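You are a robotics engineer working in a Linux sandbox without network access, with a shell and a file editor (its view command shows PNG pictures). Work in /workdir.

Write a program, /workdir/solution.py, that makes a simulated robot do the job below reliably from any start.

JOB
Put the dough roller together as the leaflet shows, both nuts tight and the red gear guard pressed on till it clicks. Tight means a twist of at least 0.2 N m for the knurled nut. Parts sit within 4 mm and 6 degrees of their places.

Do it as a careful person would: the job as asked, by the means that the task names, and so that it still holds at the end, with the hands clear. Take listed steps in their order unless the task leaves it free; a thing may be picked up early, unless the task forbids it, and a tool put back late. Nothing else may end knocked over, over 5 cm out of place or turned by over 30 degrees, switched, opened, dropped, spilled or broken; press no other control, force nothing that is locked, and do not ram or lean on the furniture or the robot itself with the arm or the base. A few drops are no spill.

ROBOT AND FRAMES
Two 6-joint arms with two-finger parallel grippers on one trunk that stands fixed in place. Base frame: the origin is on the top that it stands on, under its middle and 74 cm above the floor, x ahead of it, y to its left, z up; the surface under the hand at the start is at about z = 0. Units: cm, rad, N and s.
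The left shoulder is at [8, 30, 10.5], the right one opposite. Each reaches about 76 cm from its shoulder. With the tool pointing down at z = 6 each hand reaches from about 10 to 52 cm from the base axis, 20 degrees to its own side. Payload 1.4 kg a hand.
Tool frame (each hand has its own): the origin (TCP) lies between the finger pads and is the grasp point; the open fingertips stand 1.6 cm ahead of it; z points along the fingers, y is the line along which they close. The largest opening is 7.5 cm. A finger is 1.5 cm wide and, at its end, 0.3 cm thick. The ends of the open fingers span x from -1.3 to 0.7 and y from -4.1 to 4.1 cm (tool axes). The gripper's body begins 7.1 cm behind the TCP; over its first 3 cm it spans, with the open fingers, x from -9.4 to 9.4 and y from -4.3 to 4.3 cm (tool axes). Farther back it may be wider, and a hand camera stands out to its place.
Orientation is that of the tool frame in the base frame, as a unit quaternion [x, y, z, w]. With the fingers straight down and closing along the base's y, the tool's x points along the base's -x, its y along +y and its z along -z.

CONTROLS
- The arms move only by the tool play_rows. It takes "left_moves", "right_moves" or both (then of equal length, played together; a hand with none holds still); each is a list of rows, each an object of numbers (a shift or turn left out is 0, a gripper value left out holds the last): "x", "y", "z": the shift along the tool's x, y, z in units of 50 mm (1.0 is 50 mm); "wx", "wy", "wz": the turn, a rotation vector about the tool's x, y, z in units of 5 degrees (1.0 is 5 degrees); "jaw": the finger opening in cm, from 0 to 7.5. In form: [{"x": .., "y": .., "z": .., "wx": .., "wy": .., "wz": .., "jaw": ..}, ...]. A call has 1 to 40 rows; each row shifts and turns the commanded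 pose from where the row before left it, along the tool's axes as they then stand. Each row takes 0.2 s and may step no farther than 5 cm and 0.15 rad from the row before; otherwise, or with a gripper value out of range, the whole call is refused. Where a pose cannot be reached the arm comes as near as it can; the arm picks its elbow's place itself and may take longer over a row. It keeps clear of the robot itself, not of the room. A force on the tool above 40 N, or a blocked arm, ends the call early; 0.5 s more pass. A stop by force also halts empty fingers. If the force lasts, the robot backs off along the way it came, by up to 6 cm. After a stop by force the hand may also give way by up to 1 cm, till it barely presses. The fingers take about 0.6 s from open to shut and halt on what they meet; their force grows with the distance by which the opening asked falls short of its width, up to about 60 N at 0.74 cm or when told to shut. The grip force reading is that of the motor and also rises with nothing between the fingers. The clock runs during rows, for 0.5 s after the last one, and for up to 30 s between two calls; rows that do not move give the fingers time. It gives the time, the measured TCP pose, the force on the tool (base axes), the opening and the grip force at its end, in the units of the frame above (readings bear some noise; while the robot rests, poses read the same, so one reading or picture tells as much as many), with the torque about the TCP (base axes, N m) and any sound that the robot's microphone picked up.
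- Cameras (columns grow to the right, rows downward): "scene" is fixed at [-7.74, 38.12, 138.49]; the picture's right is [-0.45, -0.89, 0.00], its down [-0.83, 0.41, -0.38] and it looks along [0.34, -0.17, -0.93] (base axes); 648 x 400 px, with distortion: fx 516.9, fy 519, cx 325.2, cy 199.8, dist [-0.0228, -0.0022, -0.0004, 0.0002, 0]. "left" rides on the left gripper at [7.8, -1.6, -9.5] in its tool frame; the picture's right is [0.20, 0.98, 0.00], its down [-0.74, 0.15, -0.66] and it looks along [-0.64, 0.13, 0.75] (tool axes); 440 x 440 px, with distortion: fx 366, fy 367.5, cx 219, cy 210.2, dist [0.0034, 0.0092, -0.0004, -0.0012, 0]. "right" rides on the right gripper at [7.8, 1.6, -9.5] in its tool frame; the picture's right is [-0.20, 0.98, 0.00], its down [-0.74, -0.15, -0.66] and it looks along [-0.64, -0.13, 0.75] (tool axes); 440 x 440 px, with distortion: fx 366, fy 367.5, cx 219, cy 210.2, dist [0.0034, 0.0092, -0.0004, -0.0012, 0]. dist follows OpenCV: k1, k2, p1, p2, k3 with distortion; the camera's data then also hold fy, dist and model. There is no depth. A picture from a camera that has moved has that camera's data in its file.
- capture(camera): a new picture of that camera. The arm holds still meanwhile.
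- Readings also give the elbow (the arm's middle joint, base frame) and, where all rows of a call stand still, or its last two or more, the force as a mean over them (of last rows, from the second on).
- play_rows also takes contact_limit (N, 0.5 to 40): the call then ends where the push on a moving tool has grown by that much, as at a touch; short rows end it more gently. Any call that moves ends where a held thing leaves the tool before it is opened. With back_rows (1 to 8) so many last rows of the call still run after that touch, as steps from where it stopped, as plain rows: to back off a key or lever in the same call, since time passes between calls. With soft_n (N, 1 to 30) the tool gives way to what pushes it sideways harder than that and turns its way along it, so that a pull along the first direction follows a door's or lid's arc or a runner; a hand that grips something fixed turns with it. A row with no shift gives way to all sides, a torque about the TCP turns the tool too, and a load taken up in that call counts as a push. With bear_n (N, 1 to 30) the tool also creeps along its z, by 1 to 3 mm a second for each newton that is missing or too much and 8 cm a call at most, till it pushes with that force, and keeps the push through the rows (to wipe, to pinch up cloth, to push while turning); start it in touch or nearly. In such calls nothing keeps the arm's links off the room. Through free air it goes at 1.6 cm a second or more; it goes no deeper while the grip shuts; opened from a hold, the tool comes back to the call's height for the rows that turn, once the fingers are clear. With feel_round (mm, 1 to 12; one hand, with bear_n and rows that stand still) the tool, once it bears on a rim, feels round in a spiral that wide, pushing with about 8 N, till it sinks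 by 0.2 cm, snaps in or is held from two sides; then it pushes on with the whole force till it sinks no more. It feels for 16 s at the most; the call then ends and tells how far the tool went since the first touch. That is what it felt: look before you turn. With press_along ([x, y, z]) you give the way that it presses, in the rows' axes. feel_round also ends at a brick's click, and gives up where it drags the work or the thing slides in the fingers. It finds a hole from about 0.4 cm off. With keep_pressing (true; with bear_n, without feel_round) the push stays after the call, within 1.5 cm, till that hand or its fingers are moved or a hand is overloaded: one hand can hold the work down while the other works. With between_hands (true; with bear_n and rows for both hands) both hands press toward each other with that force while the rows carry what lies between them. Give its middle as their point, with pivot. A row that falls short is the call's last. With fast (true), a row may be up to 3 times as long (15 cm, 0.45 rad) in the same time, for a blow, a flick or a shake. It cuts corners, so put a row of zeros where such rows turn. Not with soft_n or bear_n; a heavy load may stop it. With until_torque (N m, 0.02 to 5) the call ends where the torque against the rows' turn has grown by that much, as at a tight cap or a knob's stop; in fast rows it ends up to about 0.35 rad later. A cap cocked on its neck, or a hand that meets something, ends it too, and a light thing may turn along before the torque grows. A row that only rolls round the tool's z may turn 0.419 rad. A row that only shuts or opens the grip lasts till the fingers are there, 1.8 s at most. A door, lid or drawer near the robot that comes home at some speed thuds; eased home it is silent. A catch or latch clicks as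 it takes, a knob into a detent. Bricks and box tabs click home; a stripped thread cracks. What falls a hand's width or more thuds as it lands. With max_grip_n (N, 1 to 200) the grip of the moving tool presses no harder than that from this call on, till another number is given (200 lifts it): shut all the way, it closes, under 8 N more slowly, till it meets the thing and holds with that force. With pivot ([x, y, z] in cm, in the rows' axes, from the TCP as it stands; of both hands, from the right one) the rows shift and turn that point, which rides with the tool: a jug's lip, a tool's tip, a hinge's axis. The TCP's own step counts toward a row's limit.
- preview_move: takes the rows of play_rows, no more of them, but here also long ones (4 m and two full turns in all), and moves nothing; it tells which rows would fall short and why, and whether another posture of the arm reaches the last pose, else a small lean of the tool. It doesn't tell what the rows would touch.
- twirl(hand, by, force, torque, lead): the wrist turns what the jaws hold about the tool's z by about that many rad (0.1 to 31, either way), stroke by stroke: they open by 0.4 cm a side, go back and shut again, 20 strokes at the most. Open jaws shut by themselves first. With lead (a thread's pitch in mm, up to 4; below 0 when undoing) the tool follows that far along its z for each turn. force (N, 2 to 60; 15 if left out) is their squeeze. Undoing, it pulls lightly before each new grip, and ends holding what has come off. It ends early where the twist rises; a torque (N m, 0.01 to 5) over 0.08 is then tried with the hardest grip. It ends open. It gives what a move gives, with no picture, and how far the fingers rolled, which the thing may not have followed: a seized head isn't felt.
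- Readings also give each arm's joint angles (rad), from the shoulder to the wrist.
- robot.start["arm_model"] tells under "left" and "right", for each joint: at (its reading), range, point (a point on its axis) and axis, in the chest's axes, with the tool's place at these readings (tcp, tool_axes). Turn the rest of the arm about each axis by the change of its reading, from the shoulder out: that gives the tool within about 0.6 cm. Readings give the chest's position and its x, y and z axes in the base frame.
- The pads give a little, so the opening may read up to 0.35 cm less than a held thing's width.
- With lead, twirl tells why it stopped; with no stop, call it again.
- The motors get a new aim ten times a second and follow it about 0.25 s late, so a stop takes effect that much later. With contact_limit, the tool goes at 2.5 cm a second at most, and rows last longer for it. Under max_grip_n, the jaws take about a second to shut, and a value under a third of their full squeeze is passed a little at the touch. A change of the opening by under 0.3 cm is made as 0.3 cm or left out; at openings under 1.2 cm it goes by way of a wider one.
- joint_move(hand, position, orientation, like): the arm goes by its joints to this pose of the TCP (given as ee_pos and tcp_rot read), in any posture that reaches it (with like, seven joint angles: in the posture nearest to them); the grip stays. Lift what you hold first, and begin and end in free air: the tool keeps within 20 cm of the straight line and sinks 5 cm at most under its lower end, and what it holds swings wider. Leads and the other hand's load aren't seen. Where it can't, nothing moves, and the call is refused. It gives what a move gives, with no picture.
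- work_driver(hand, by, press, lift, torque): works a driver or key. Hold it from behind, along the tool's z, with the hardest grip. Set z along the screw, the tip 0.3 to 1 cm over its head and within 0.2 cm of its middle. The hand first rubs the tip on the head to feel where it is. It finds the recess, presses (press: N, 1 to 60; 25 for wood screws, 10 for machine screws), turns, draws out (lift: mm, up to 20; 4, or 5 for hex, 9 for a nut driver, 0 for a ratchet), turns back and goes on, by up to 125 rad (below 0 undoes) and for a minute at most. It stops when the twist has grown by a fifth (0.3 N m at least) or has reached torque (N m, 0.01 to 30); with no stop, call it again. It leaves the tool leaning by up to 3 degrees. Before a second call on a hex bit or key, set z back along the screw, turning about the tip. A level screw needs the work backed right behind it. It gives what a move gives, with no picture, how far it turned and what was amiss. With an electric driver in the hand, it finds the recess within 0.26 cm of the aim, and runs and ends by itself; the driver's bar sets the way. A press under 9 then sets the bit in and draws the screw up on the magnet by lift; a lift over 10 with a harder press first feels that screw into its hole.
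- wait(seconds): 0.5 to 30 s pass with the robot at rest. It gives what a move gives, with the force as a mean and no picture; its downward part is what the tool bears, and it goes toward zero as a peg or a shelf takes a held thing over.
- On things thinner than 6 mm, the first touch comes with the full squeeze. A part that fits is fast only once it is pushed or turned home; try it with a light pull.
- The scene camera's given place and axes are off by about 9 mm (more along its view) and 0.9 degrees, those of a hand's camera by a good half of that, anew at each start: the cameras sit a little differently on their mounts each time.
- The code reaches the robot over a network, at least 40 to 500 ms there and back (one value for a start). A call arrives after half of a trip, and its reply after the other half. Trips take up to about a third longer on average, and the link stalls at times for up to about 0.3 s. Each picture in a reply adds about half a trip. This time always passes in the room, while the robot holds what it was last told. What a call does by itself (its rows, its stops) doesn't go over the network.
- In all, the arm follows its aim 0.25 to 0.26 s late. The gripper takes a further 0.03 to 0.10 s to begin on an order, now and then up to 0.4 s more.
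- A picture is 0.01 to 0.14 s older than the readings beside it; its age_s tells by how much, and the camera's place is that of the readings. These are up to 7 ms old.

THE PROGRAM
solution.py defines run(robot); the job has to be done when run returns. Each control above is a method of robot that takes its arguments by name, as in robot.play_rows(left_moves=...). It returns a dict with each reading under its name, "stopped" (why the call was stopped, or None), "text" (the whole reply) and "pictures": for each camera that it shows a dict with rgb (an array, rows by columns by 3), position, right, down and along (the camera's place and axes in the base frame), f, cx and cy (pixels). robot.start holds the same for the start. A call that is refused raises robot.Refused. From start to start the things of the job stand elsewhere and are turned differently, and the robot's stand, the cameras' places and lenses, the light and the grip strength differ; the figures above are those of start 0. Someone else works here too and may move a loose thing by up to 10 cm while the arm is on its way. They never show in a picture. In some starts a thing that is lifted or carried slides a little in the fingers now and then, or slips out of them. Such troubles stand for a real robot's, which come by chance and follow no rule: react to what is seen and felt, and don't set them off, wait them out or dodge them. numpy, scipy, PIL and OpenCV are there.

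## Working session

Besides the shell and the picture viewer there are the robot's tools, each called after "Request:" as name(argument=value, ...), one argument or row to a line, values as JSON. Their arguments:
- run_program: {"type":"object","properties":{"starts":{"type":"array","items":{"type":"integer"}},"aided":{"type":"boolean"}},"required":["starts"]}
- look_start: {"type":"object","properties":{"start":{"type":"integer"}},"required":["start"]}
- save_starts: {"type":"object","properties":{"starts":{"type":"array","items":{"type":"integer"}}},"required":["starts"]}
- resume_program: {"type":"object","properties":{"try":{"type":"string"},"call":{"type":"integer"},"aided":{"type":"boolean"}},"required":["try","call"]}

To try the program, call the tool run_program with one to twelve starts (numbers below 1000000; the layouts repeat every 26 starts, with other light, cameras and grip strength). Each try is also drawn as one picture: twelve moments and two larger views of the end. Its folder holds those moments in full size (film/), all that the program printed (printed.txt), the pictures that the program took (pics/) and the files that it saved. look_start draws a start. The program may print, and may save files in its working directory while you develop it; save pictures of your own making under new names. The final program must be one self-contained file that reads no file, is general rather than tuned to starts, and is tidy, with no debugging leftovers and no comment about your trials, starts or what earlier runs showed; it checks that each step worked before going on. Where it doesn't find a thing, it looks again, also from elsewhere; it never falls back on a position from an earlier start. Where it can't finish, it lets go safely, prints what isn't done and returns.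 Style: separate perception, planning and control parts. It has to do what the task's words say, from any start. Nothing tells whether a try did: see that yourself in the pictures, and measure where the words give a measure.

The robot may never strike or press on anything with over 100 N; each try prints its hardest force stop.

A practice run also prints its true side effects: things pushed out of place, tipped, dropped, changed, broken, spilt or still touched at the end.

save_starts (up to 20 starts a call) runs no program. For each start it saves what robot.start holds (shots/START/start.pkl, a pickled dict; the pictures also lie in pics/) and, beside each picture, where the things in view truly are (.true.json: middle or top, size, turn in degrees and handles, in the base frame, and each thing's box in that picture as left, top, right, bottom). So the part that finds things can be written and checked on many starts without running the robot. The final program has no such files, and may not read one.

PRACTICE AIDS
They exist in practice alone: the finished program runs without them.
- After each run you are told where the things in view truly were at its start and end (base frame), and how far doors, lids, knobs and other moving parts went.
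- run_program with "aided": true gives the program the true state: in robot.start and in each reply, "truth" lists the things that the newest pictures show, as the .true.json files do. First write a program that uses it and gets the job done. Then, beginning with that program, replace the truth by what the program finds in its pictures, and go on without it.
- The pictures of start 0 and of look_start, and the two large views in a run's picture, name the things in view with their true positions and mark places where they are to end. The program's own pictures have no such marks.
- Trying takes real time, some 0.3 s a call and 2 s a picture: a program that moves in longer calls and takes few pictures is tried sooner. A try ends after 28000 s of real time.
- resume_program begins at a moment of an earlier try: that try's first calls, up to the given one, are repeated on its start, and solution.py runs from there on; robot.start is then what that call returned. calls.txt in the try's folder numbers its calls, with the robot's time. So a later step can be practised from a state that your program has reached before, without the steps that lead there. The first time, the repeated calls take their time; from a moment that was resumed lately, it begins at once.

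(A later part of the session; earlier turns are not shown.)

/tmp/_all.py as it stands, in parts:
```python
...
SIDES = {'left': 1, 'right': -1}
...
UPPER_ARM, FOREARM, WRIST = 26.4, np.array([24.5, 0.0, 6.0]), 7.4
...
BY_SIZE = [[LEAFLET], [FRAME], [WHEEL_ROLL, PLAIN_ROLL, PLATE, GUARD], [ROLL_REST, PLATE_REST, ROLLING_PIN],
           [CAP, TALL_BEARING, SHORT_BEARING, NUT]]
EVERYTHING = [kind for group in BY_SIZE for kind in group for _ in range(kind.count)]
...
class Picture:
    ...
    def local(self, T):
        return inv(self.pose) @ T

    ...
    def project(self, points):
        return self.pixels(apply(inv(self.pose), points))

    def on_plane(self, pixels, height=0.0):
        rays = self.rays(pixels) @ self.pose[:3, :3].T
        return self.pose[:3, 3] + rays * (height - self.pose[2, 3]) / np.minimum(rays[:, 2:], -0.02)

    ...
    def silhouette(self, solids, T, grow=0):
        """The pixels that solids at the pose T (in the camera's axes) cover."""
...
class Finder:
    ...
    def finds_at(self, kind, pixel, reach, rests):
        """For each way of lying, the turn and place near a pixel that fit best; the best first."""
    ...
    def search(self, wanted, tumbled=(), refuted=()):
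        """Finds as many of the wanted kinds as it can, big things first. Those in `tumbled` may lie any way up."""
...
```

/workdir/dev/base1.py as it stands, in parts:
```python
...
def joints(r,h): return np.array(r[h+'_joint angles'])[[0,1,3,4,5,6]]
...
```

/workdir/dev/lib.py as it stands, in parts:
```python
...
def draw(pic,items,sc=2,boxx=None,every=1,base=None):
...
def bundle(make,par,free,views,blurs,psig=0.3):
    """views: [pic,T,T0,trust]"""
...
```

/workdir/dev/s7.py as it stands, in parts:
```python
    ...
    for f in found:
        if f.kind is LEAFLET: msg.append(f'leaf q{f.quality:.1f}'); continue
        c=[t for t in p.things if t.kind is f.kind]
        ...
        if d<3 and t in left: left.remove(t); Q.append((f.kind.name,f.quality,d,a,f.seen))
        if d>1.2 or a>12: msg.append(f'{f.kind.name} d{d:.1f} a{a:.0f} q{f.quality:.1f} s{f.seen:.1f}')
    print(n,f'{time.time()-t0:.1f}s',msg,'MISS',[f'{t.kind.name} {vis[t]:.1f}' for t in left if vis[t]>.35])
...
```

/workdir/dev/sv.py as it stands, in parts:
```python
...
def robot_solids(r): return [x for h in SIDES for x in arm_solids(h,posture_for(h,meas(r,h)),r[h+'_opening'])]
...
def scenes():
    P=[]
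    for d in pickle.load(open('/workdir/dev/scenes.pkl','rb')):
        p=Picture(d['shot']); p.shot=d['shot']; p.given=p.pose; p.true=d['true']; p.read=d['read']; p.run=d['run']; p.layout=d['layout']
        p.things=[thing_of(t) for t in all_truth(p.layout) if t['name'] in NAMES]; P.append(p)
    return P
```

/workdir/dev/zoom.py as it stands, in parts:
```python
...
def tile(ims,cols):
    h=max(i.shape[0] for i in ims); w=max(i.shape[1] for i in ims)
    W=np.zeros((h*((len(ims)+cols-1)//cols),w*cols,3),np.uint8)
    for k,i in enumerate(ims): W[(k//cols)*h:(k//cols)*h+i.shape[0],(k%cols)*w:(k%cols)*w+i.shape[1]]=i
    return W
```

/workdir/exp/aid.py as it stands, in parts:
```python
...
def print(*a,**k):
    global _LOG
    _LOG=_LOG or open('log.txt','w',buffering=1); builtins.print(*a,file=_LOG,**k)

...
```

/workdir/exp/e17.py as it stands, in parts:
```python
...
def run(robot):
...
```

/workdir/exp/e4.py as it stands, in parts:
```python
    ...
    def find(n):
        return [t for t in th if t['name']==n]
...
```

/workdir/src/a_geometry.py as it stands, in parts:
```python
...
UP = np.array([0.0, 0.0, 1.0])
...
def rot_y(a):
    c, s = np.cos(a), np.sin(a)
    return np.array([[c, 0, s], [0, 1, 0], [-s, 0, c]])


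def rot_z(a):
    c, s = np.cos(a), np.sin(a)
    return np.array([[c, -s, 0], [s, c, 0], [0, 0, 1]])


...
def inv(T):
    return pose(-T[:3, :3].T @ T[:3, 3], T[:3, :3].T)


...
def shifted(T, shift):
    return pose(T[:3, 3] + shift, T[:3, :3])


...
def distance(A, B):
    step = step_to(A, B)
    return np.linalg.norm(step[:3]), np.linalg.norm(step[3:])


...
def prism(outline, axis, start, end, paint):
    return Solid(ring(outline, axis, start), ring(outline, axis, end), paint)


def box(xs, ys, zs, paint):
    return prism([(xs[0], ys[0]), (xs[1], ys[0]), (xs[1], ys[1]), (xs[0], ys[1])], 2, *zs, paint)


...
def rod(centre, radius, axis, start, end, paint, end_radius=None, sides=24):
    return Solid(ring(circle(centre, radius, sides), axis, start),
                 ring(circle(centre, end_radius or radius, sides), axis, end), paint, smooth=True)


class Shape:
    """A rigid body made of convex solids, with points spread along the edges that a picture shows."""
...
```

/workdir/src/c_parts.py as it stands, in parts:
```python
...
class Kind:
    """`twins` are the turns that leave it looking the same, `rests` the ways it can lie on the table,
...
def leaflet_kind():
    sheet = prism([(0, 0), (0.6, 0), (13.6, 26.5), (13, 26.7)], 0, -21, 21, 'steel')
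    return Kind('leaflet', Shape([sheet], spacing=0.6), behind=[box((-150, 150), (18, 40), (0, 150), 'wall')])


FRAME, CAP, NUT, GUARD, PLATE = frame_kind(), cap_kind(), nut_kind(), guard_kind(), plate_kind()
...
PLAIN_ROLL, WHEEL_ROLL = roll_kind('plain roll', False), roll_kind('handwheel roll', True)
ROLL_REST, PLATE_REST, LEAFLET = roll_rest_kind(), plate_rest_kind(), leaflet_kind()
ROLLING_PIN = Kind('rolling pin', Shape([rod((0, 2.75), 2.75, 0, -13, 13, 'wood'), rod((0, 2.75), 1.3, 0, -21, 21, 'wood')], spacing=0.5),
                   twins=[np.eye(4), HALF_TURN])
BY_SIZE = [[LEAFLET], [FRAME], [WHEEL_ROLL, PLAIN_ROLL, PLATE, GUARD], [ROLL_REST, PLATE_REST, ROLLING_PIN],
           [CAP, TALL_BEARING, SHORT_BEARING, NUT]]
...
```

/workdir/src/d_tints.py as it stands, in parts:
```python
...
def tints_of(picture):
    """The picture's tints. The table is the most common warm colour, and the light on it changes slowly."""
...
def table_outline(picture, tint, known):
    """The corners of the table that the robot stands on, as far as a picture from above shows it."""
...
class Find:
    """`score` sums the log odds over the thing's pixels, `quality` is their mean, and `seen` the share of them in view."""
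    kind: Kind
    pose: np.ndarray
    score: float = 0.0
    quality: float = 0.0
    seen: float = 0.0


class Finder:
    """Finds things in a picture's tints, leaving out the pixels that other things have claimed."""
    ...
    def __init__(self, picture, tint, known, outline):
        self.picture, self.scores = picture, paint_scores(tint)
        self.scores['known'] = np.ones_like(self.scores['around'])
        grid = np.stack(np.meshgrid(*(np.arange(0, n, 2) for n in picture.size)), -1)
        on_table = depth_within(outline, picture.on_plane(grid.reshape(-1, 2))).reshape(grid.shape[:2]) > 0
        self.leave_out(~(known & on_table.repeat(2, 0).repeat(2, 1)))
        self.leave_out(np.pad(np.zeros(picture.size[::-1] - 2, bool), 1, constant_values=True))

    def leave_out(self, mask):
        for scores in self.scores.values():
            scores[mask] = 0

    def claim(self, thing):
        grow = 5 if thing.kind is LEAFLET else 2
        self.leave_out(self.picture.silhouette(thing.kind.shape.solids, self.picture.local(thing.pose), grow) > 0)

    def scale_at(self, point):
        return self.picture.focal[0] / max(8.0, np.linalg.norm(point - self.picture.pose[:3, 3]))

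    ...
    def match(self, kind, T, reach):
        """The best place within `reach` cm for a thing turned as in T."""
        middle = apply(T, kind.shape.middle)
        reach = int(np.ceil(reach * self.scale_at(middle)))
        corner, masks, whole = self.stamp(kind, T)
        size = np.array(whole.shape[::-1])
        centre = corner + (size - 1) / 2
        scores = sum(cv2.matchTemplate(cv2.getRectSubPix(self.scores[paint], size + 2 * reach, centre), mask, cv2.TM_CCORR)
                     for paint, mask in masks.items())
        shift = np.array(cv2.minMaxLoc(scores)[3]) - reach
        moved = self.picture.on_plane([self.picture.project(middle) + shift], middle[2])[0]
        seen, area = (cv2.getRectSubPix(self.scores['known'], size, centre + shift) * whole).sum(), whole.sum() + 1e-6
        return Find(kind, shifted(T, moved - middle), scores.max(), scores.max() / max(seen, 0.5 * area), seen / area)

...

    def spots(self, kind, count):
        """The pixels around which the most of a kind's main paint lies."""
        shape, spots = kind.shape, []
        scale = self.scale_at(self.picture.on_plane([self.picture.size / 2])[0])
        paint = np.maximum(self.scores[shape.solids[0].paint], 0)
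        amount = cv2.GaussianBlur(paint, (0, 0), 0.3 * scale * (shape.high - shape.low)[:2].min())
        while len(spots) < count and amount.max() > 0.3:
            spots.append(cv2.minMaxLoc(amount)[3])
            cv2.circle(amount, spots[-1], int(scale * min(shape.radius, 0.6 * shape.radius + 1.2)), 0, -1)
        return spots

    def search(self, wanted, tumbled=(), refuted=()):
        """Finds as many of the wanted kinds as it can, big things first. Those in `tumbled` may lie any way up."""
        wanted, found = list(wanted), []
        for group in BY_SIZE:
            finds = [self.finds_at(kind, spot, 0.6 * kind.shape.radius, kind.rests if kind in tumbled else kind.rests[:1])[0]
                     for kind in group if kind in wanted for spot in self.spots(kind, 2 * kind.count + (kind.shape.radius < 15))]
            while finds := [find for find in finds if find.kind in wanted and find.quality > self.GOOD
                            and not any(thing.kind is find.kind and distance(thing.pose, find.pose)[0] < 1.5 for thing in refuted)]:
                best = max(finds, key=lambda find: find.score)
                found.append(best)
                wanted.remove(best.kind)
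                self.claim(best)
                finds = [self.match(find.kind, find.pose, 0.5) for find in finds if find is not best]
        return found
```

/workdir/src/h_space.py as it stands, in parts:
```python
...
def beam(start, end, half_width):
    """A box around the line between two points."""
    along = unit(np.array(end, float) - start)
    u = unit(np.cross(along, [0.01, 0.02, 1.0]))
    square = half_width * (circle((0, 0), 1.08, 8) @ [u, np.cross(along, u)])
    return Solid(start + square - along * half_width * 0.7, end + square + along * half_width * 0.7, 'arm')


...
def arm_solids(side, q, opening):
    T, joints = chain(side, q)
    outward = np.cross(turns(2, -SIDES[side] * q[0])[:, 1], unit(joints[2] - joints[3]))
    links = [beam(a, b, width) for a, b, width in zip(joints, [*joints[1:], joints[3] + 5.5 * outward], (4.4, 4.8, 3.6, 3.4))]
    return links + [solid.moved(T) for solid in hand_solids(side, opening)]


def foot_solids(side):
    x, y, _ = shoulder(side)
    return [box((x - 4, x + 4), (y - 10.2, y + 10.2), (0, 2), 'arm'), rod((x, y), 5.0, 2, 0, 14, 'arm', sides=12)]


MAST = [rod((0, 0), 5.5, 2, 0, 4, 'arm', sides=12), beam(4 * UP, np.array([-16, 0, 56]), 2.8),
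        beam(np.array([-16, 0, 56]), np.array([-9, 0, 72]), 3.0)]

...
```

View /tmp/m.png

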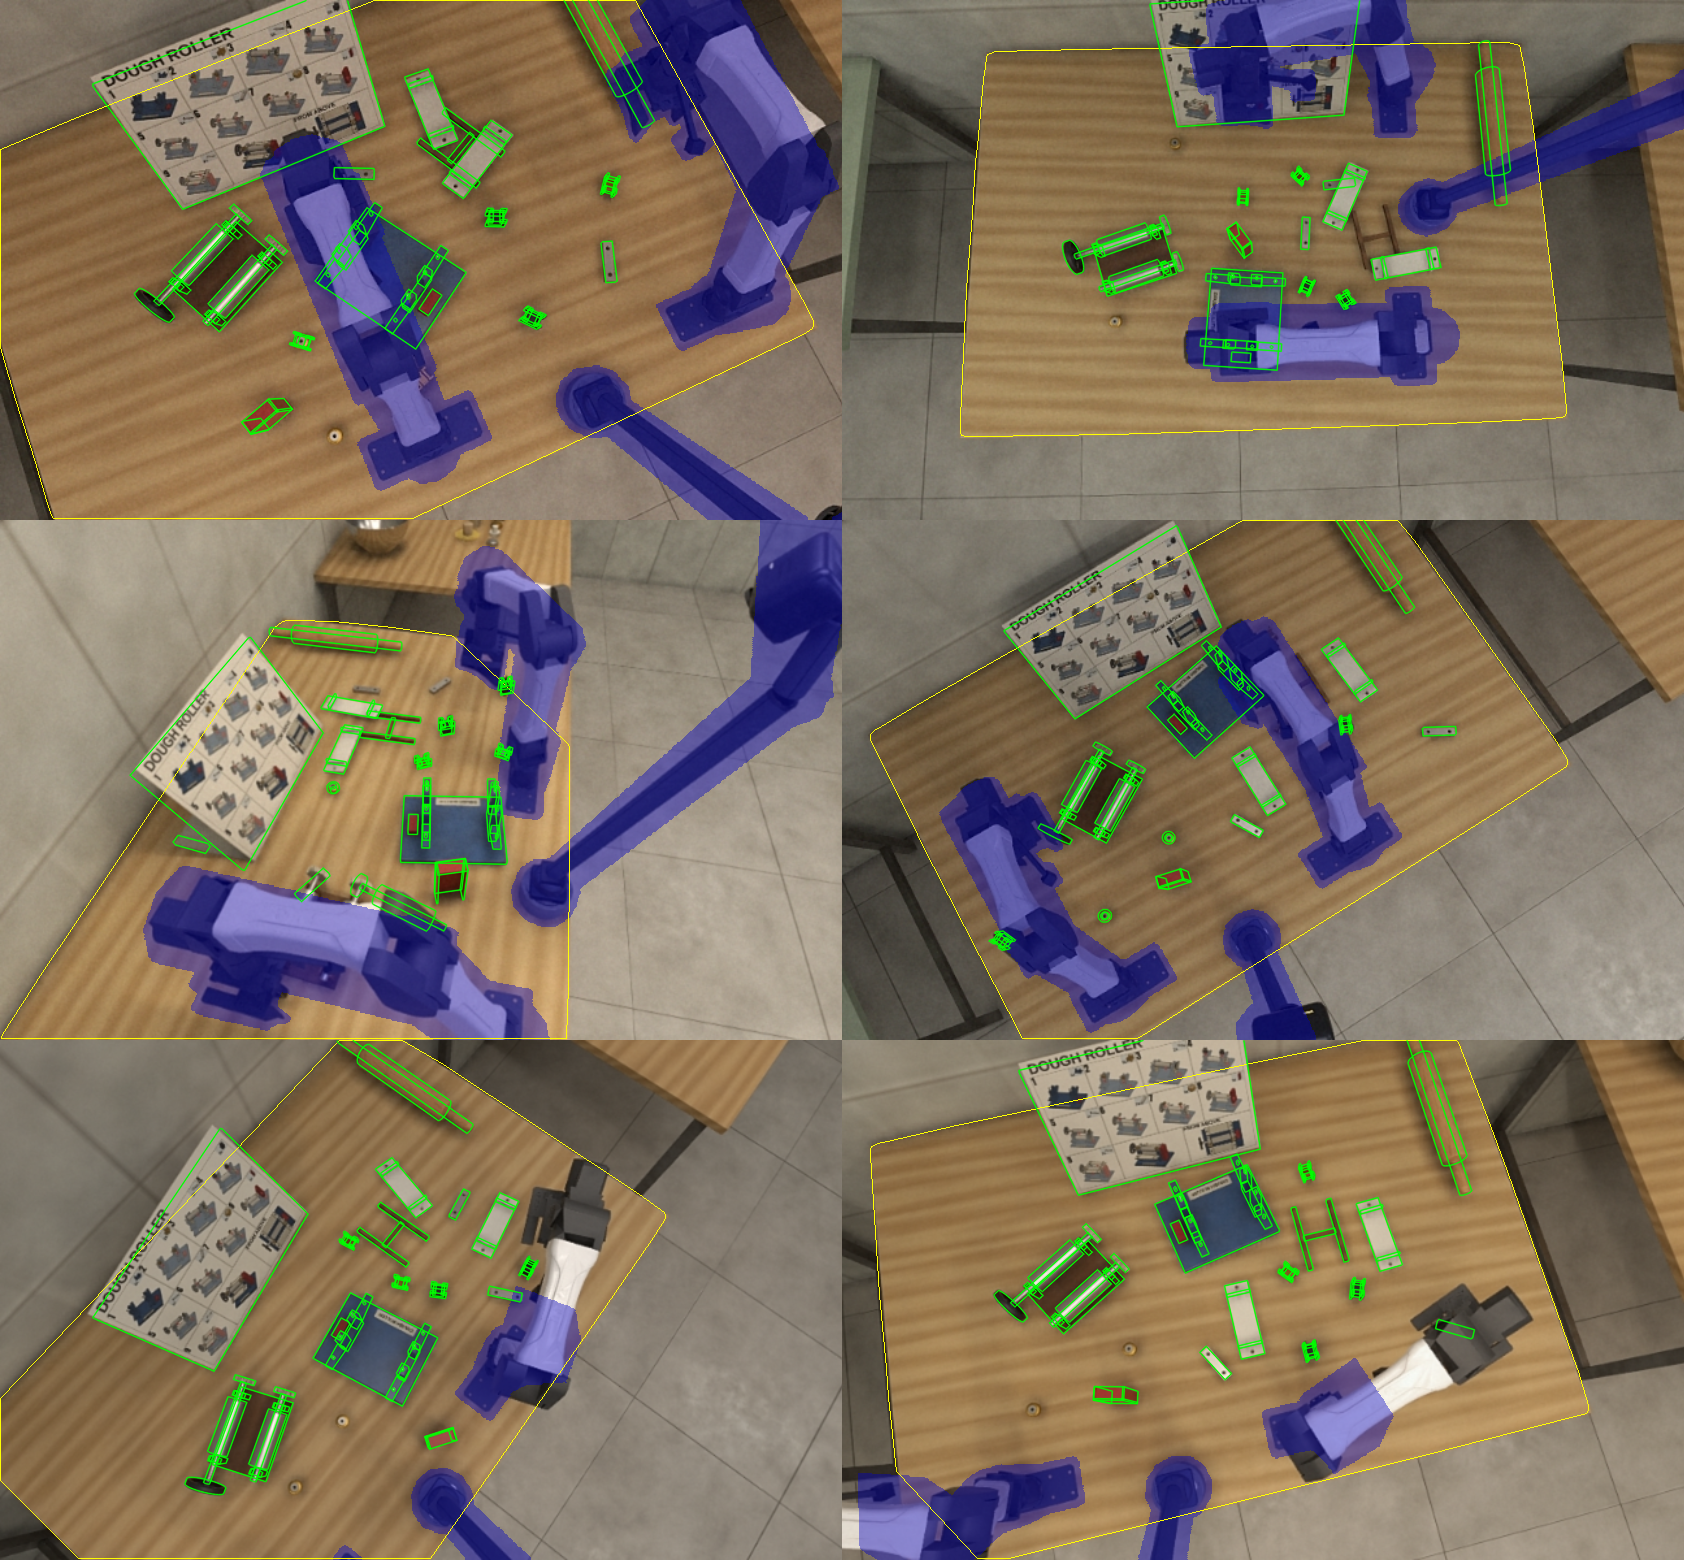

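```bash
cd /workdir && python - <<'E'
p='/workdir/src/h_space.py'; s=open(p).read()
a=s.index("    outward = np.cross(turns"); b=s.index("    return links + [solid.moved")
s=s[:a]+'''    plane = rot_z(-SIDES[side] * q[0])
    bend = joints[1] + plane @ rot_y(q[1] + q[2] - np.pi / 2) @ (FOREARM * UP)
    motor = joints[3] + plane @ rot_y(q[1:4].sum() - np.pi) @ [6.0, 0, 0]
    line = [*joints[:2], bend, *joints[2:], motor]
    links = [beam(a, b, width) for a, b, width in zip(line, line[1:], (4.2, 4.4, 4.2, 3.6, 3.4))]
'''+s[b:]
open(p,'w').write(s)
p='/workdir/src/c_parts.py'; s=open(p).read()
s=s.replace("Shape([sheet], spacing=0.6), behind=[box((-150, 150), (18, 40), (0, 150), 'wall')])","Shape([sheet], spacing=0.6), behind=[prop, box((-150, 150), (19, 40), (0, 150), 'wall')])")
s=s.replace("    return Kind('leaflet'","    prop = prism([(8, 15), (19.5, 0), (8, 0)], 0, -19, 19, 'steel')\n    return Kind('leaflet'")
open(p,'w').write(s)
p='/workdir/src/d_tints.py'; s=open(p).read()
s=s.replace("self.picture.silhouette(thing.kind.shape.solids, self.picture.local(thing.pose), grow)","self.picture.silhouette(thing.kind.shape.solids + thing.kind.behind[:1], self.picture.local(thing.pose), grow)")
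open(p,'w').write(s)
E
cat > dev/s8.py <<'E'
from sv import *
P=scenes(); ims=[]
def veil(p): return p.silhouette(robot_solids(p.read)+MAST+foot_solids('left')+foot_solids('right'),inv(p.pose),3)
for p in P[:40:2]:
    p.pose=p.true; p.veil=veil(p); t=tints_of(p); F=Finder(p,t,p.veil==0,table_outline(p,t,p.veil==0))
    for th in p.things:
        if th.kind is NUT:
            f=F.match(NUT,th.pose,1); 
            if f.seen<.9: continue
            c=p.project(th.middle); g=lambda a:cv2.getRectSubPix(a,(21,21),c); u=lambda a:cv2.resize(a,None,fx=5,fy=5,interpolation=0)
            sc=np.dstack([g(F.scores[k]) for k in('steel','around','brass')]); sc[...,1]=-sc[...,1]
            im=np.vstack([u(g(np.ascontiguousarray(p.rgb[...,::-1]))),u(np.uint8(np.clip(sc*60,0,255)))]); cv2.putText(im,f'{f.quality:.1f}',(2,12),0,.45,(255,255,255)); ims.append(im)
cv2.imwrite('/tmp/m.png',tile(ims,14))
E
cd dev; python s8.py
```

```text
(no output)
```

View /tmp/m.png

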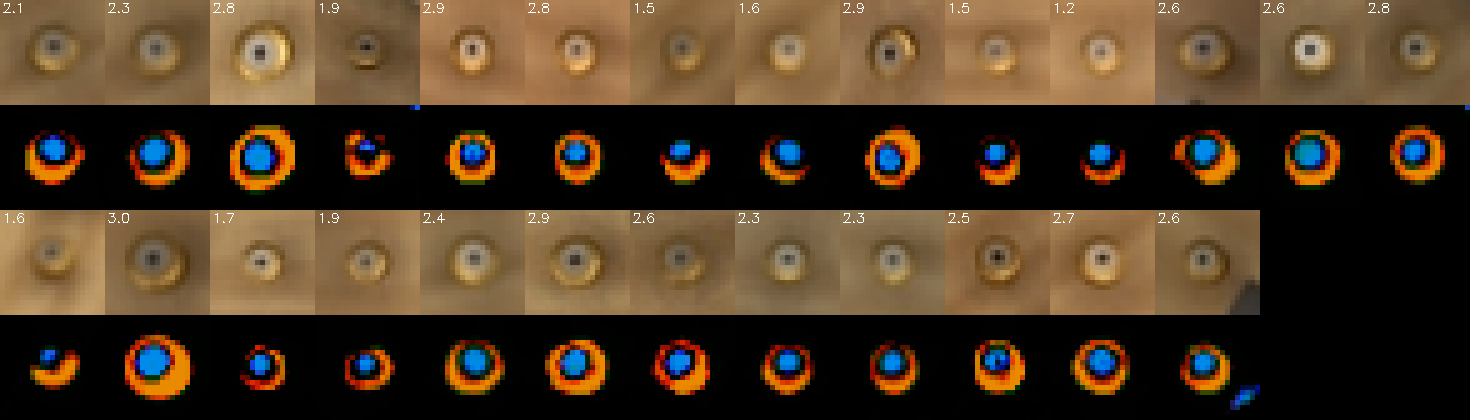

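```bash
cd /workdir && python - <<'E'
p='/workdir/src/d_tints.py'; s=open(p).read()
s=s.replace("self.spots(kind, 2 * kind.count + (kind.shape.radius < 15))","self.spots(kind, int(np.clip(40 / kind.shape.radius, 1, 10)) + kind.count - 1)")
s=s.replace('''        reach = int(np.ceil(reach * self.scale_at(middle)))
''','''        scale = self.scale_at(middle)
        reach = int(np.ceil(reach * scale))
''').replace("shifted(T, moved - middle), scores.max(), scores","shifted(T, moved - middle), scores.max() / scale ** 2, scores")
s=s.replace("`score` sums the log odds over the thing's pixels, `quality` is their mean, and `seen` the share of them in view.","`score` sums the log odds over the thing's area, `quality` is their mean, and `seen` is the share of it in view.")
open(p,'w').write(s)
E
cd dev; python s7.py
```

```text
0 5.9s ['leaf q2.7'] MISS ['plain roll 0.7', 'nut 1.0']
1 6.5s ['leaf q2.5', 'rolling pin d3.3 a0 q1.5 s0.4'] MISS ['rolling pin 0.4']
2 6.4s ['leaf q2.8', 'tall bearing d68.2 a74 q2.9 s1.0'] MISS ['tall bearing 1.0', 'handwheel roll 0.5']
3 6.9s ['leaf q2.6'] MISS []
4 4.3s ['leaf q2.7'] MISS ['nut 1.0']
5 4.7s ['leaf q2.6'] MISS ['nut 1.0']
6 5.2s ['leaf q2.7', 'guard d0.3 a176 q3.5 s1.0'] MISS ['nut 0.4']
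7 4.1s ['leaf q2.6', 'guard d0.4 a180 q3.4 s1.0'] MISS ['nut 1.0']
8 5.3s ['leaf q2.5', 'guard d0.2 a177 q3.0 s1.0'] MISS ['nut 1.0', 'nut 1.0']
9 5.3s ['leaf q2.7', 'tall bearing d65.3 a37 q2.6 s0.4'] MISS ['tall bearing 0.6', 'nut 1.0']
10 4.3s ['leaf q2.7'] MISS ['nut 1.0', 'nut 1.0']
11 5.8s ['leaf q2.6'] MISS ['nut 1.0', 'nut 1.0']
12 4.8s ['leaf q2.7'] MISS []
13 4.8s ['leaf q2.7', 'tall bearing d43.8 a0 q1.5 s0.3'] MISS ['nut 1.0']
14 4.8s ['leaf q2.8', 'guard d0.4 a176 q3.4 s0.8', 'tall bearing d47.0 a23 q0.7 s0.1'] MISS []
15 5.5s ['leaf q2.6', 'tall bearing d41.9 a83 q3.3 s0.5'] MISS ['tall bearing 1.0']
16 6.2s ['leaf q2.5', 'tall bearing d25.1 a22 q2.7 s0.7'] MISS ['tall bearing 1.0', 'nut 0.9', 'plate rest 1.0']
17 5.0s ['leaf q2.7', 'guard d0.3 a180 q3.6 s1.0'] MISS []
18 4.8s ['leaf q2.6', 'tall bearing d64.5 a28 q2.7 s0.8'] MISS ['plain roll 1.0', 'plate rest 1.0']
19 4.8s ['leaf q1.5'] MISS []
20 3.8s ['leaf q2.6', 'plate d1.3 a6 q3.5 s1.0', 'plain roll d9.8 a173 q1.0 s0.3', 'tall bearing d0.2 a77 q1.7 s0.3'] MISS []
21 4.6s ['leaf q2.5', 'tall bearing d86.5 a80 q3.0 s0.8', 'cap d44.8 a70 q2.4 s0.5', 'tall bearing d18.5 a25 q1.2 s0.3'] MISS ['nut 1.0']
22 4.7s ['leaf q2.6', 'plain roll d8.8 a2 q1.7 s0.3', 'roll rest d1.4 a38 q0.6 s0.1', 'tall bearing d51.9 a78 q3.1 s1.0'] MISS ['tall bearing 1.0', 'handwheel roll 0.5', 'nut 1.0']
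23 3.5s ['leaf q2.6'] MISS []
24 3.3s ['leaf q2.7', 'cap d86.4 a8 q1.5 s0.3'] MISS []
25 3.7s ['leaf q2.7', 'guard d0.2 a177 q3.3 s0.8', 'rolling pin d1.7 a1 q2.6 s0.6'] MISS ['nut 1.0']
26 4.0s ['leaf q2.7'] MISS ['nut 1.0', 'nut 0.8']
27 4.8s ['leaf q2.5', 'rolling pin d2.5 a0 q1.3 s0.5'] MISS []
28 5.5s ['leaf q2.7', 'tall bearing d67.9 a74 q2.8 s1.0'] MISS ['tall bearing 1.0', 'handwheel roll 0.5', 'nut 1.0']
29 5.7s ['leaf q2.6', 'short bearing d0.5 a85 q1.8 s0.3'] MISS []
30 5.4s ['leaf q2.7'] MISS []
31 4.7s ['leaf q2.6'] MISS ['nut 1.0']
32 6.3s ['leaf q2.7', 'guard d0.1 a180 q3.6 s1.0'] MISS ['nut 0.6']
33 5.8s ['leaf q2.5'] MISS ['nut 1.0']
34 5.4s ['leaf q2.6', 'guard d0.2 a177 q3.4 s0.7', 'tall bearing d65.6 a33 q3.0 s0.9'] MISS ['tall bearing 0.6']
35 5.8s ['leaf q2.7'] MISS ['nut 1.0', 'nut 1.0']
36 5.8s ['leaf q2.7'] MISS ['nut 1.0']
37 5.7s ['leaf q2.7'] MISS ['nut 1.0', 'nut 1.0']
38 5.6s ['leaf q2.6', 'tall bearing d56.7 a66 q2.9 s1.0'] MISS ['tall bearing 1.0', 'handwheel roll 0.4', 'nut 1.0']
39 4.7s ['leaf q2.7', 'short bearing d0.6 a85 q1.5 s0.3'] MISS []
40 7.0s ['leaf q2.7'] MISS ['nut 1.0']
41 6.2s ['leaf q2.6'] MISS ['nut 1.0']
42 6.9s ['leaf q2.7'] MISS ['nut 1.0', 'nut 1.0']
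43 6.0s ['leaf q2.7'] MISS ['nut 1.0', 'nut 1.0']
44 6.4s ['leaf q2.7'] MISS ['nut 1.0', 'nut 1.0', 'plate rest 1.0']
45 6.6s ['leaf q2.6', 'tall bearing d16.5 a19 q3.1 s1.0'] MISS ['nut 1.0']
46 7.8s ['leaf q2.9'] MISS ['nut 1.0', 'nut 1.0']
47 7.1s ['leaf q2.6'] MISS ['nut 1.0']
cap 94 q [2.2 2.8 3.5] d [0.2 0.4] a [1. 3.]
frame 48 q [1.8 3.1 3.3] d [0.1 0.2] a [1. 1.]
guard 42 q [1.  3.2 3.5] d [0.2 0.4] a [  2. 177.]
handwheel roll 40 q [2.7 2.8 2.9] d [0.1 0.3] a [1. 1.]
nut 43 q [1.3 1.7 2.5] d [0.1 0.2] a [0. 0.]
plain roll 39 q [1.5 2.4 2.6] d [0.2 0.4] a [1. 1.]
plate 88 q [1.9 3.5 3.7] d [0.3 0.6] a [1. 3.]
plate rest 39 q [2.  2.5 2.9] d [0.1 0.2] a [1. 1.]
roll rest 35 q [0.6 1.1 2.5] d [0.1 0.4] a [1. 2.]
rolling pin 18 q [0.6 1.1 2. ] d [0.4 1.3] a [0. 0.]
short bearing 89 q [1.5 3.3 3.5] d [0.2 0.3] a [2. 5.]
tall bearing 79 q [1.7 2.7 2.9] d [0.1 0.2] a [2. 6.]
```

```bash
cd /workdir/dev && cat > s9.py <<'E'
from sv import *
P=scenes(); p=P[10]
def veil(p): return p.silhouette(robot_solids(p.read)+MAST+foot_solids('left')+foot_solids('right'),inv(p.pose),3)
p.pose=p.true; p.veil=veil(p); t=tints_of(p); F=Finder(p,t,p.veil==0,table_outline(p,t,p.veil==0))
F.search([k for k in EVERYTHING if k not in BY_SIZE[-1]])
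print([p.project(t.middle).round() for t in p.things if t.kind is NUT])
for s in F.spots(NUT,11): f=F.finds_at(NUT,s,1,NUT.rests)[0]; print(s,f.quality,f.score)
import cProfile; F=Finder(p,t,p.veil==0,table_outline(p,t,p.veil==0)); cProfile.run('F.search(EVERYTHING)','/tmp/prof'); import pstats; pstats.Stats('/tmp/prof').sort_stats('tottime').print_stats(8)
E
python s9.py | cut -c1-150; python s7.py 0 16 18 45
```

```text
[array([295., 175.]), array([375., 224.])]
(402, 154) 1.5317669 11.886130453449338
(464, 149) 1.5411232 13.508306190874277
(467, 146) 1.5411232 13.508306190874139
(463, 153) 1.5411232 13.508306190874338
(401, 150) 1.5317669 11.886130453449338
(468, 150) 1.5411232 13.508306190874126
(403, 158) 1.5317669 11.886130453449333
(405, 151) 1.5317669 11.886130453449333
(398, 153) 1.5317669 11.886130453449333
(463, 145) 1.5411232 13.508306190874215
(460, 150) 1.5411232 13.5083061908744
Thu Dec 24 09:32:33 2026    /tmp/prof

         578039 function calls (575101 primitive calls) in 4.807 seconds

   Ordered by: internal time
   List reduced from 125 to 8 due to restriction <8>

   ncalls  tottime  percall  cumtime  percall filename:lineno(function)
     4110    2.803    0.001    2.803    0.001 {matchTemplate}
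     1629    0.199    0.000    0.968    0.001 /tmp/_all.py:865(stamp)
     3353    0.152    0.000    0.297    0.000 /tmp/_all.py:577(pixels)
     5739    0.121    0.000    0.121    0.000 {getRectSubPix}
     1629    0.095    0.000    4.614    0.003 /tmp/_all.py:882(match)
     3274    0.086    0.000    0.086    0.000 {dilate}
     2481    0.076    0.000    0.076    0.000 {resize}
    19648    0.074    0.000    0.074    0.000 {method 'reduce' of 'numpy.ufunc' objects}


0 6.1s ['leaf q2.7'] MISS ['plain roll 0.7', 'nut 1.0']
16 6.3s ['leaf q2.5', 'tall bearing d25.1 a22 q2.7 s0.7'] MISS ['tall bearing 1.0', 'nut 0.9', 'plate rest 1.0']
18 5.5s ['leaf q2.6', 'tall bearing d64.5 a28 q2.7 s0.8'] MISS ['plain roll 1.0', 'plate rest 1.0']
45 6.4s ['leaf q2.6', 'tall bearing d16.5 a19 q3.1 s1.0'] MISS ['nut 1.0']
```

View /tmp/m.png

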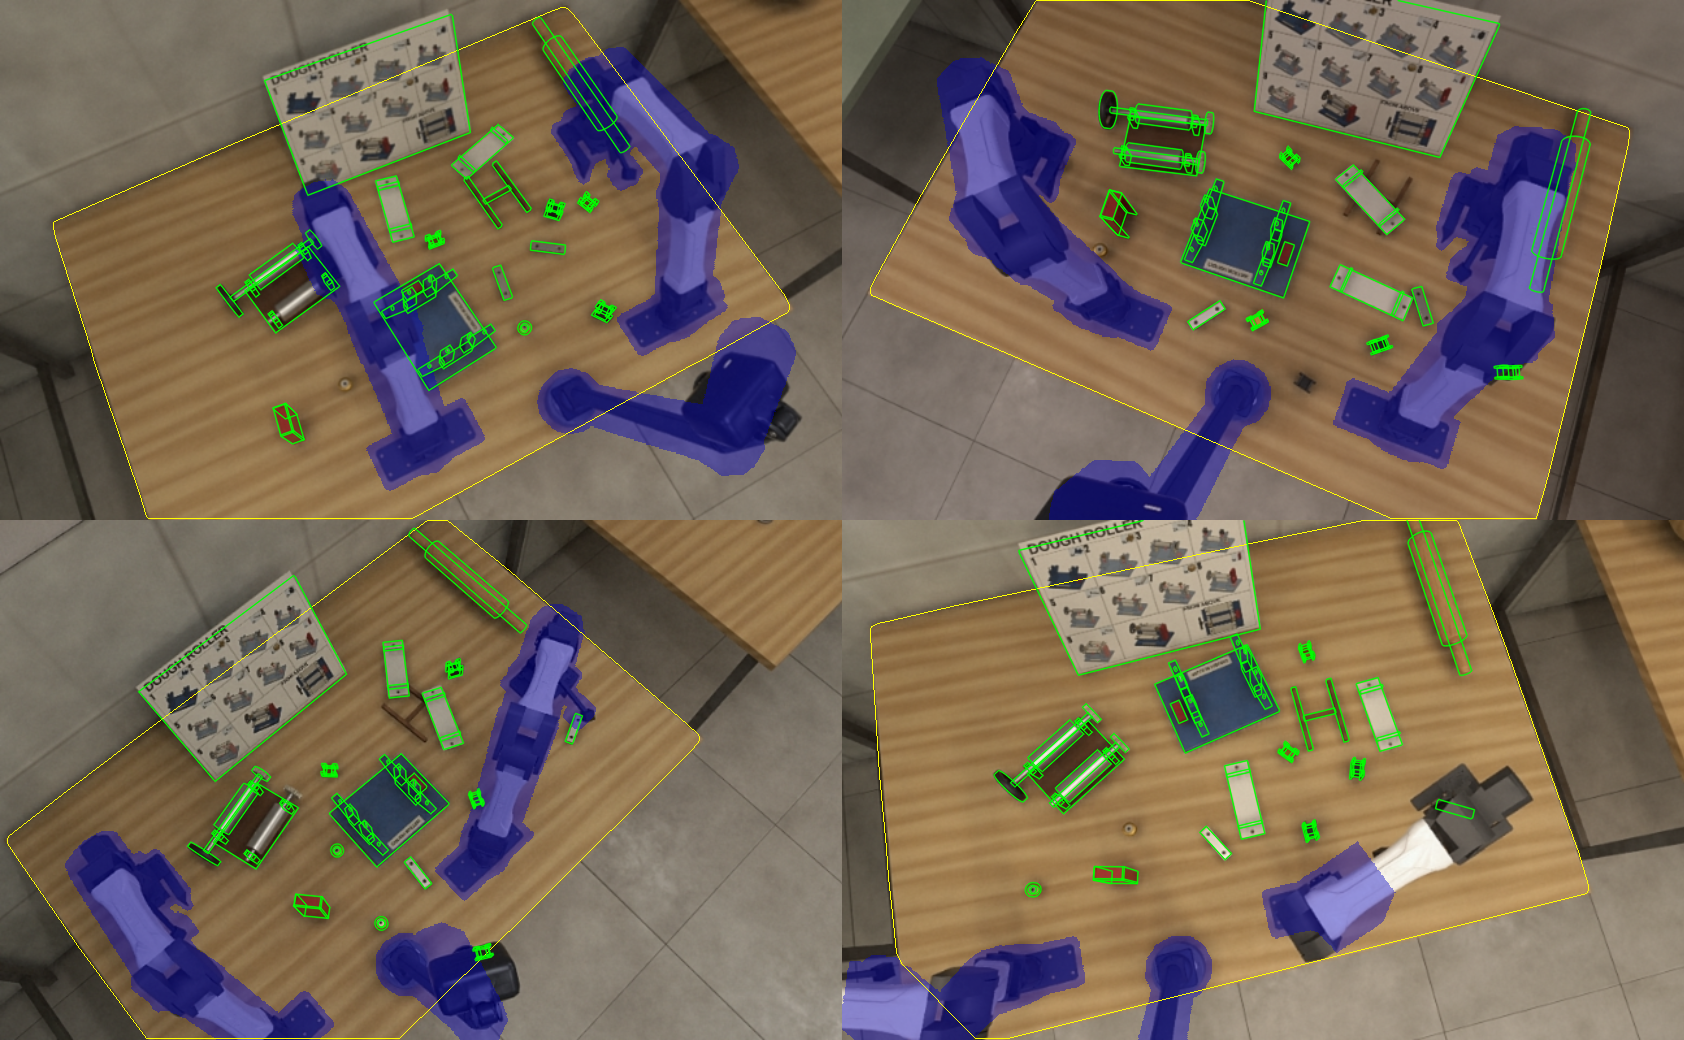

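```bash
cd /workdir && python - <<'E'
p='/workdir/src/d_tints.py'; s=open(p).read()
a=s.index("    def spots(self"); 
s=s[:a]+'''    def spots(self, kind):
        """The few pixels around which the most of a kind's main paint lies."""
        shape, scale = kind.shape, self.scale_at(self.picture.on_plane([self.picture.size / 2])[0])
        paint = np.maximum(self.scores[shape.solids[0].paint], 0)
        amount = cv2.GaussianBlur(paint, (0, 0), 0.3 * scale * (shape.high - shape.low)[:2].min())
        window = np.ones([2 * int(0.4 * scale * shape.radius) + 3] * 2, np.uint8)
        rows, columns = np.nonzero((amount == cv2.dilate(amount, window)) & (amount > 0.25))
        strongest = np.argsort(-amount[rows, columns])[:int(np.clip(30 / shape.radius, 1, 5))]
        return list(zip(columns[strongest], rows[strongest]))

    def search(self, wanted, tumbled=(), refuted=()):
        """Finds as many of the wanted kinds as it can, big things first. Those in `tumbled` may lie any way up."""
        wanted, found = list(wanted), []
        for group in BY_SIZE:
            finds = {}
            while kinds := [kind for kind in group if kind in wanted]:
                finds = {(kind, spot): self.match(kind, finds[kind, spot].pose, 0.5) if (kind, spot) in finds else
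                         self.finds_at(kind, spot, 0.55 * kind.shape.radius + 0.3, kind.rests if kind in tumbled else kind.rests[:1])[0]
                         for kind in kinds for spot in self.spots(kind)}
                good = [find for find in finds.values() if find.quality > self.GOOD
                        and not any(thing.kind is find.kind and distance(thing.pose, find.pose)[0] < 1.5 for thing in refuted)]
                if not good:
                    break
                found.append(max(good, key=lambda find: find.score))
                wanted.remove(found[-1].kind)
                self.claim(found[-1])
        return found
'''
s=s.replace('''        self.leave_out(np.pad(''','''        self.scores['around'][self.scores['known'] == 0] = -0.6
        self.leave_out(np.pad(''')
open(p,'w').write(s)
p='/workdir/src/h_space.py'; s=open(p).read()
s=s.replace("(4.2, 4.4, 4.2, 3.6, 3.4)","(4.2, 5.2, 4.2, 3.6, 3.4)").replace("np.array([-9, 0, 72]), 3.0)]","np.array([-9, 0, 72]), 3.0), box((-16, -5), (-6, 6), (62, 75), 'arm')]")
open(p,'w').write(s)
p='/workdir/src/c_parts.py'; s=open(p).read()
s=s.replace("BY_SIZE = [[LEAFLET], [FRAME], [WHEEL_ROLL, PLAIN_ROLL, PLATE, GUARD], [ROLL_REST, PLATE_REST, ROLLING_PIN],","BY_SIZE = [[LEAFLET], [FRAME], [WHEEL_ROLL, PLAIN_ROLL, PLATE], [GUARD], [ROLL_REST], [PLATE_REST], [ROLLING_PIN],")
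open(p,'w').write(s)
E
cd dev; sed -i 's/inv(p.pose),3)/inv(p.pose),4)/' s7.py; sed -i "s/msg.append(f'leaf q{f.quality:.1f}'); continue/continue/; s/if d>1.2 or a>12:/if d>1.2 or (a>12 and not(f.kind is GUARD and a>170)):/" s7.py; python s7.py
```

```text
0 5.1s [] MISS ['plain roll 0.6']
1 5.7s ['rolling pin d2.9 a2 q1.5 s0.4'] MISS []
2 5.4s [] MISS []
3 4.3s [] MISS []
4 4.1s [] MISS []
5 4.9s [] MISS []
6 5.1s [] MISS []
7 4.8s [] MISS []
8 5.1s [] MISS []
9 4.6s [] MISS []
10 4.9s [] MISS []
11 4.6s [] MISS []
12 3.9s [] MISS []
13 4.4s ['tall bearing d43.6 a10 q0.9 s0.3'] MISS []
14 4.1s [] MISS []
15 4.9s [] MISS []
16 4.0s [] MISS []
17 4.2s [] MISS []
18 4.2s [] MISS []
19 3.7s [] MISS []
20 4.3s ['plate d1.3 a6 q3.5 s1.0', 'plain roll d8.8 a158 q0.6 s0.3', 'tall bearing d46.5 a12 q0.7 s0.2'] MISS []
21 5.6s ['tall bearing d86.7 a35 q2.4 s0.8', 'cap d46.4 a75 q1.5 s0.6', 'tall bearing d85.2 a75 q1.5 s0.3'] MISS []
22 5.3s [] MISS []
23 3.6s [] MISS []
24 3.4s ['plain roll d9.1 a1 q3.0 s0.9', 'handwheel roll d8.9 a2 q2.0 s0.4', 'cap d13.1 a6 q2.0 s0.4'] MISS ['plain roll 0.6', 'handwheel roll 0.6']
25 3.9s ['rolling pin d1.7 a0 q2.4 s0.6'] MISS []
26 3.7s [] MISS []
27 5.1s ['rolling pin d4.2 a1 q1.3 s0.5'] MISS ['rolling pin 0.5']
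28 6.0s [] MISS []
29 4.7s [] MISS []
30 3.8s [] MISS []
31 4.3s [] MISS []
32 4.9s ['rolling pin d19.6 a12 q1.0 s0.3'] MISS []
33 3.7s [] MISS []
34 3.7s ['tall bearing d66.0 a33 q2.8 s0.9'] MISS ['tall bearing 0.5']
35 3.2s [] MISS []
36 3.9s [] MISS []
37 3.6s [] MISS []
38 4.6s ['tall bearing d56.7 a66 q2.9 s1.0'] MISS ['tall bearing 1.0', 'handwheel roll 0.4']
39 3.8s ['plate d7.8 a87 q0.6 s0.1'] MISS []
40 5.0s [] MISS []
41 4.3s [] MISS []
42 5.0s [] MISS []
43 4.5s [] MISS []
44 4.3s [] MISS []
45 4.7s ['tall bearing d16.5 a19 q3.1 s1.0'] MISS []
46 4.9s ['short bearing d0.5 a88 q2.3 s0.9'] MISS []
47 4.2s [] MISS []
cap 94 q [1.3 2.8 3.5] d [0.2 0.4] a [1. 3.]
frame 48 q [1.4 3.  3.3] d [0.1 0.2] a [1. 1.]
guard 41 q [1.8 2.8 3.5] d [0.2 0.4] a [  2. 177.]
handwheel roll 42 q [2.5 2.7 2.9] d [0.1 0.3] a [1. 1.]
nut 83 q [1.3 1.8 2.5] d [0.1 0.2] a [0. 0.]
plain roll 40 q [1.  2.3 2.6] d [0.2 0.4] a [1. 2.]
plate 88 q [1.4 3.5 3.7] d [0.3 0.6] a [1. 3.]
plate rest 41 q [2.1 2.5 2.8] d [0.1 0.2] a [1. 2.]
roll rest 34 q [0.6 1.2 2.5] d [0.1 0.4] a [1. 4.]
rolling pin 16 q [1.1 1.5 1.9] d [0.4 1.3] a [0. 0.]
short bearing 85 q [0.8 3.3 3.5] d [0.2 0.3] a [2. 5.]
tall bearing 81 q [2.1 2.7 2.9] d [0.1 0.2] a [2. 6.]
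```

```bash
cd /workdir/dev && cat > s10.py <<'E'
from sv import *
P=scenes()[:40]
def make(p,like=None):
    S=[box((p['x0'],p['x1']),(y-p['w'],y+p['w']),(0,p['h']),'black') for y in(-30,30)]+[rod((p['mx'],0),p['r'],2,0,p['mh'],'steel')]
    return Shape(S,spacing=.5,like=like)
par=dict(x0=2.4,x1=9.6,w=10,h=1.,mx=0.,r=5.,mh=2.)
V=[]
for p in P:
    p.pose=p.true; p.veil=p.silhouette(robot_solids(p.read)+MAST[1:],inv(p.pose),0); V.append([p,inv(p.true),inv(p.true),np.eye(6)*1e7])
par=bundle(make,par,list(par),V,(3,2,1.4,1,1),1.0)
sh=make(par); ims=[]
for p in P[:12]:
    c=p.project(np.array([4,10,0])); ims.append(draw(p,[(sh,inv(p.pose))],2,(c[0]-130,c[1]-70,c[0]+130,c[1]+70)))
cv2.imwrite('/tmp/m.png',tile(ims,3))
E
python s10.py
```

```text
x0=2.509(0.010) x1=9.493(0.013) w=9.953(0.013) h=0.159(0.051) mx=0.049(0.015) r=4.989(0.011) mh=4.053(0.079)
support [0.7  0.74 0.75 0.78] 40
```

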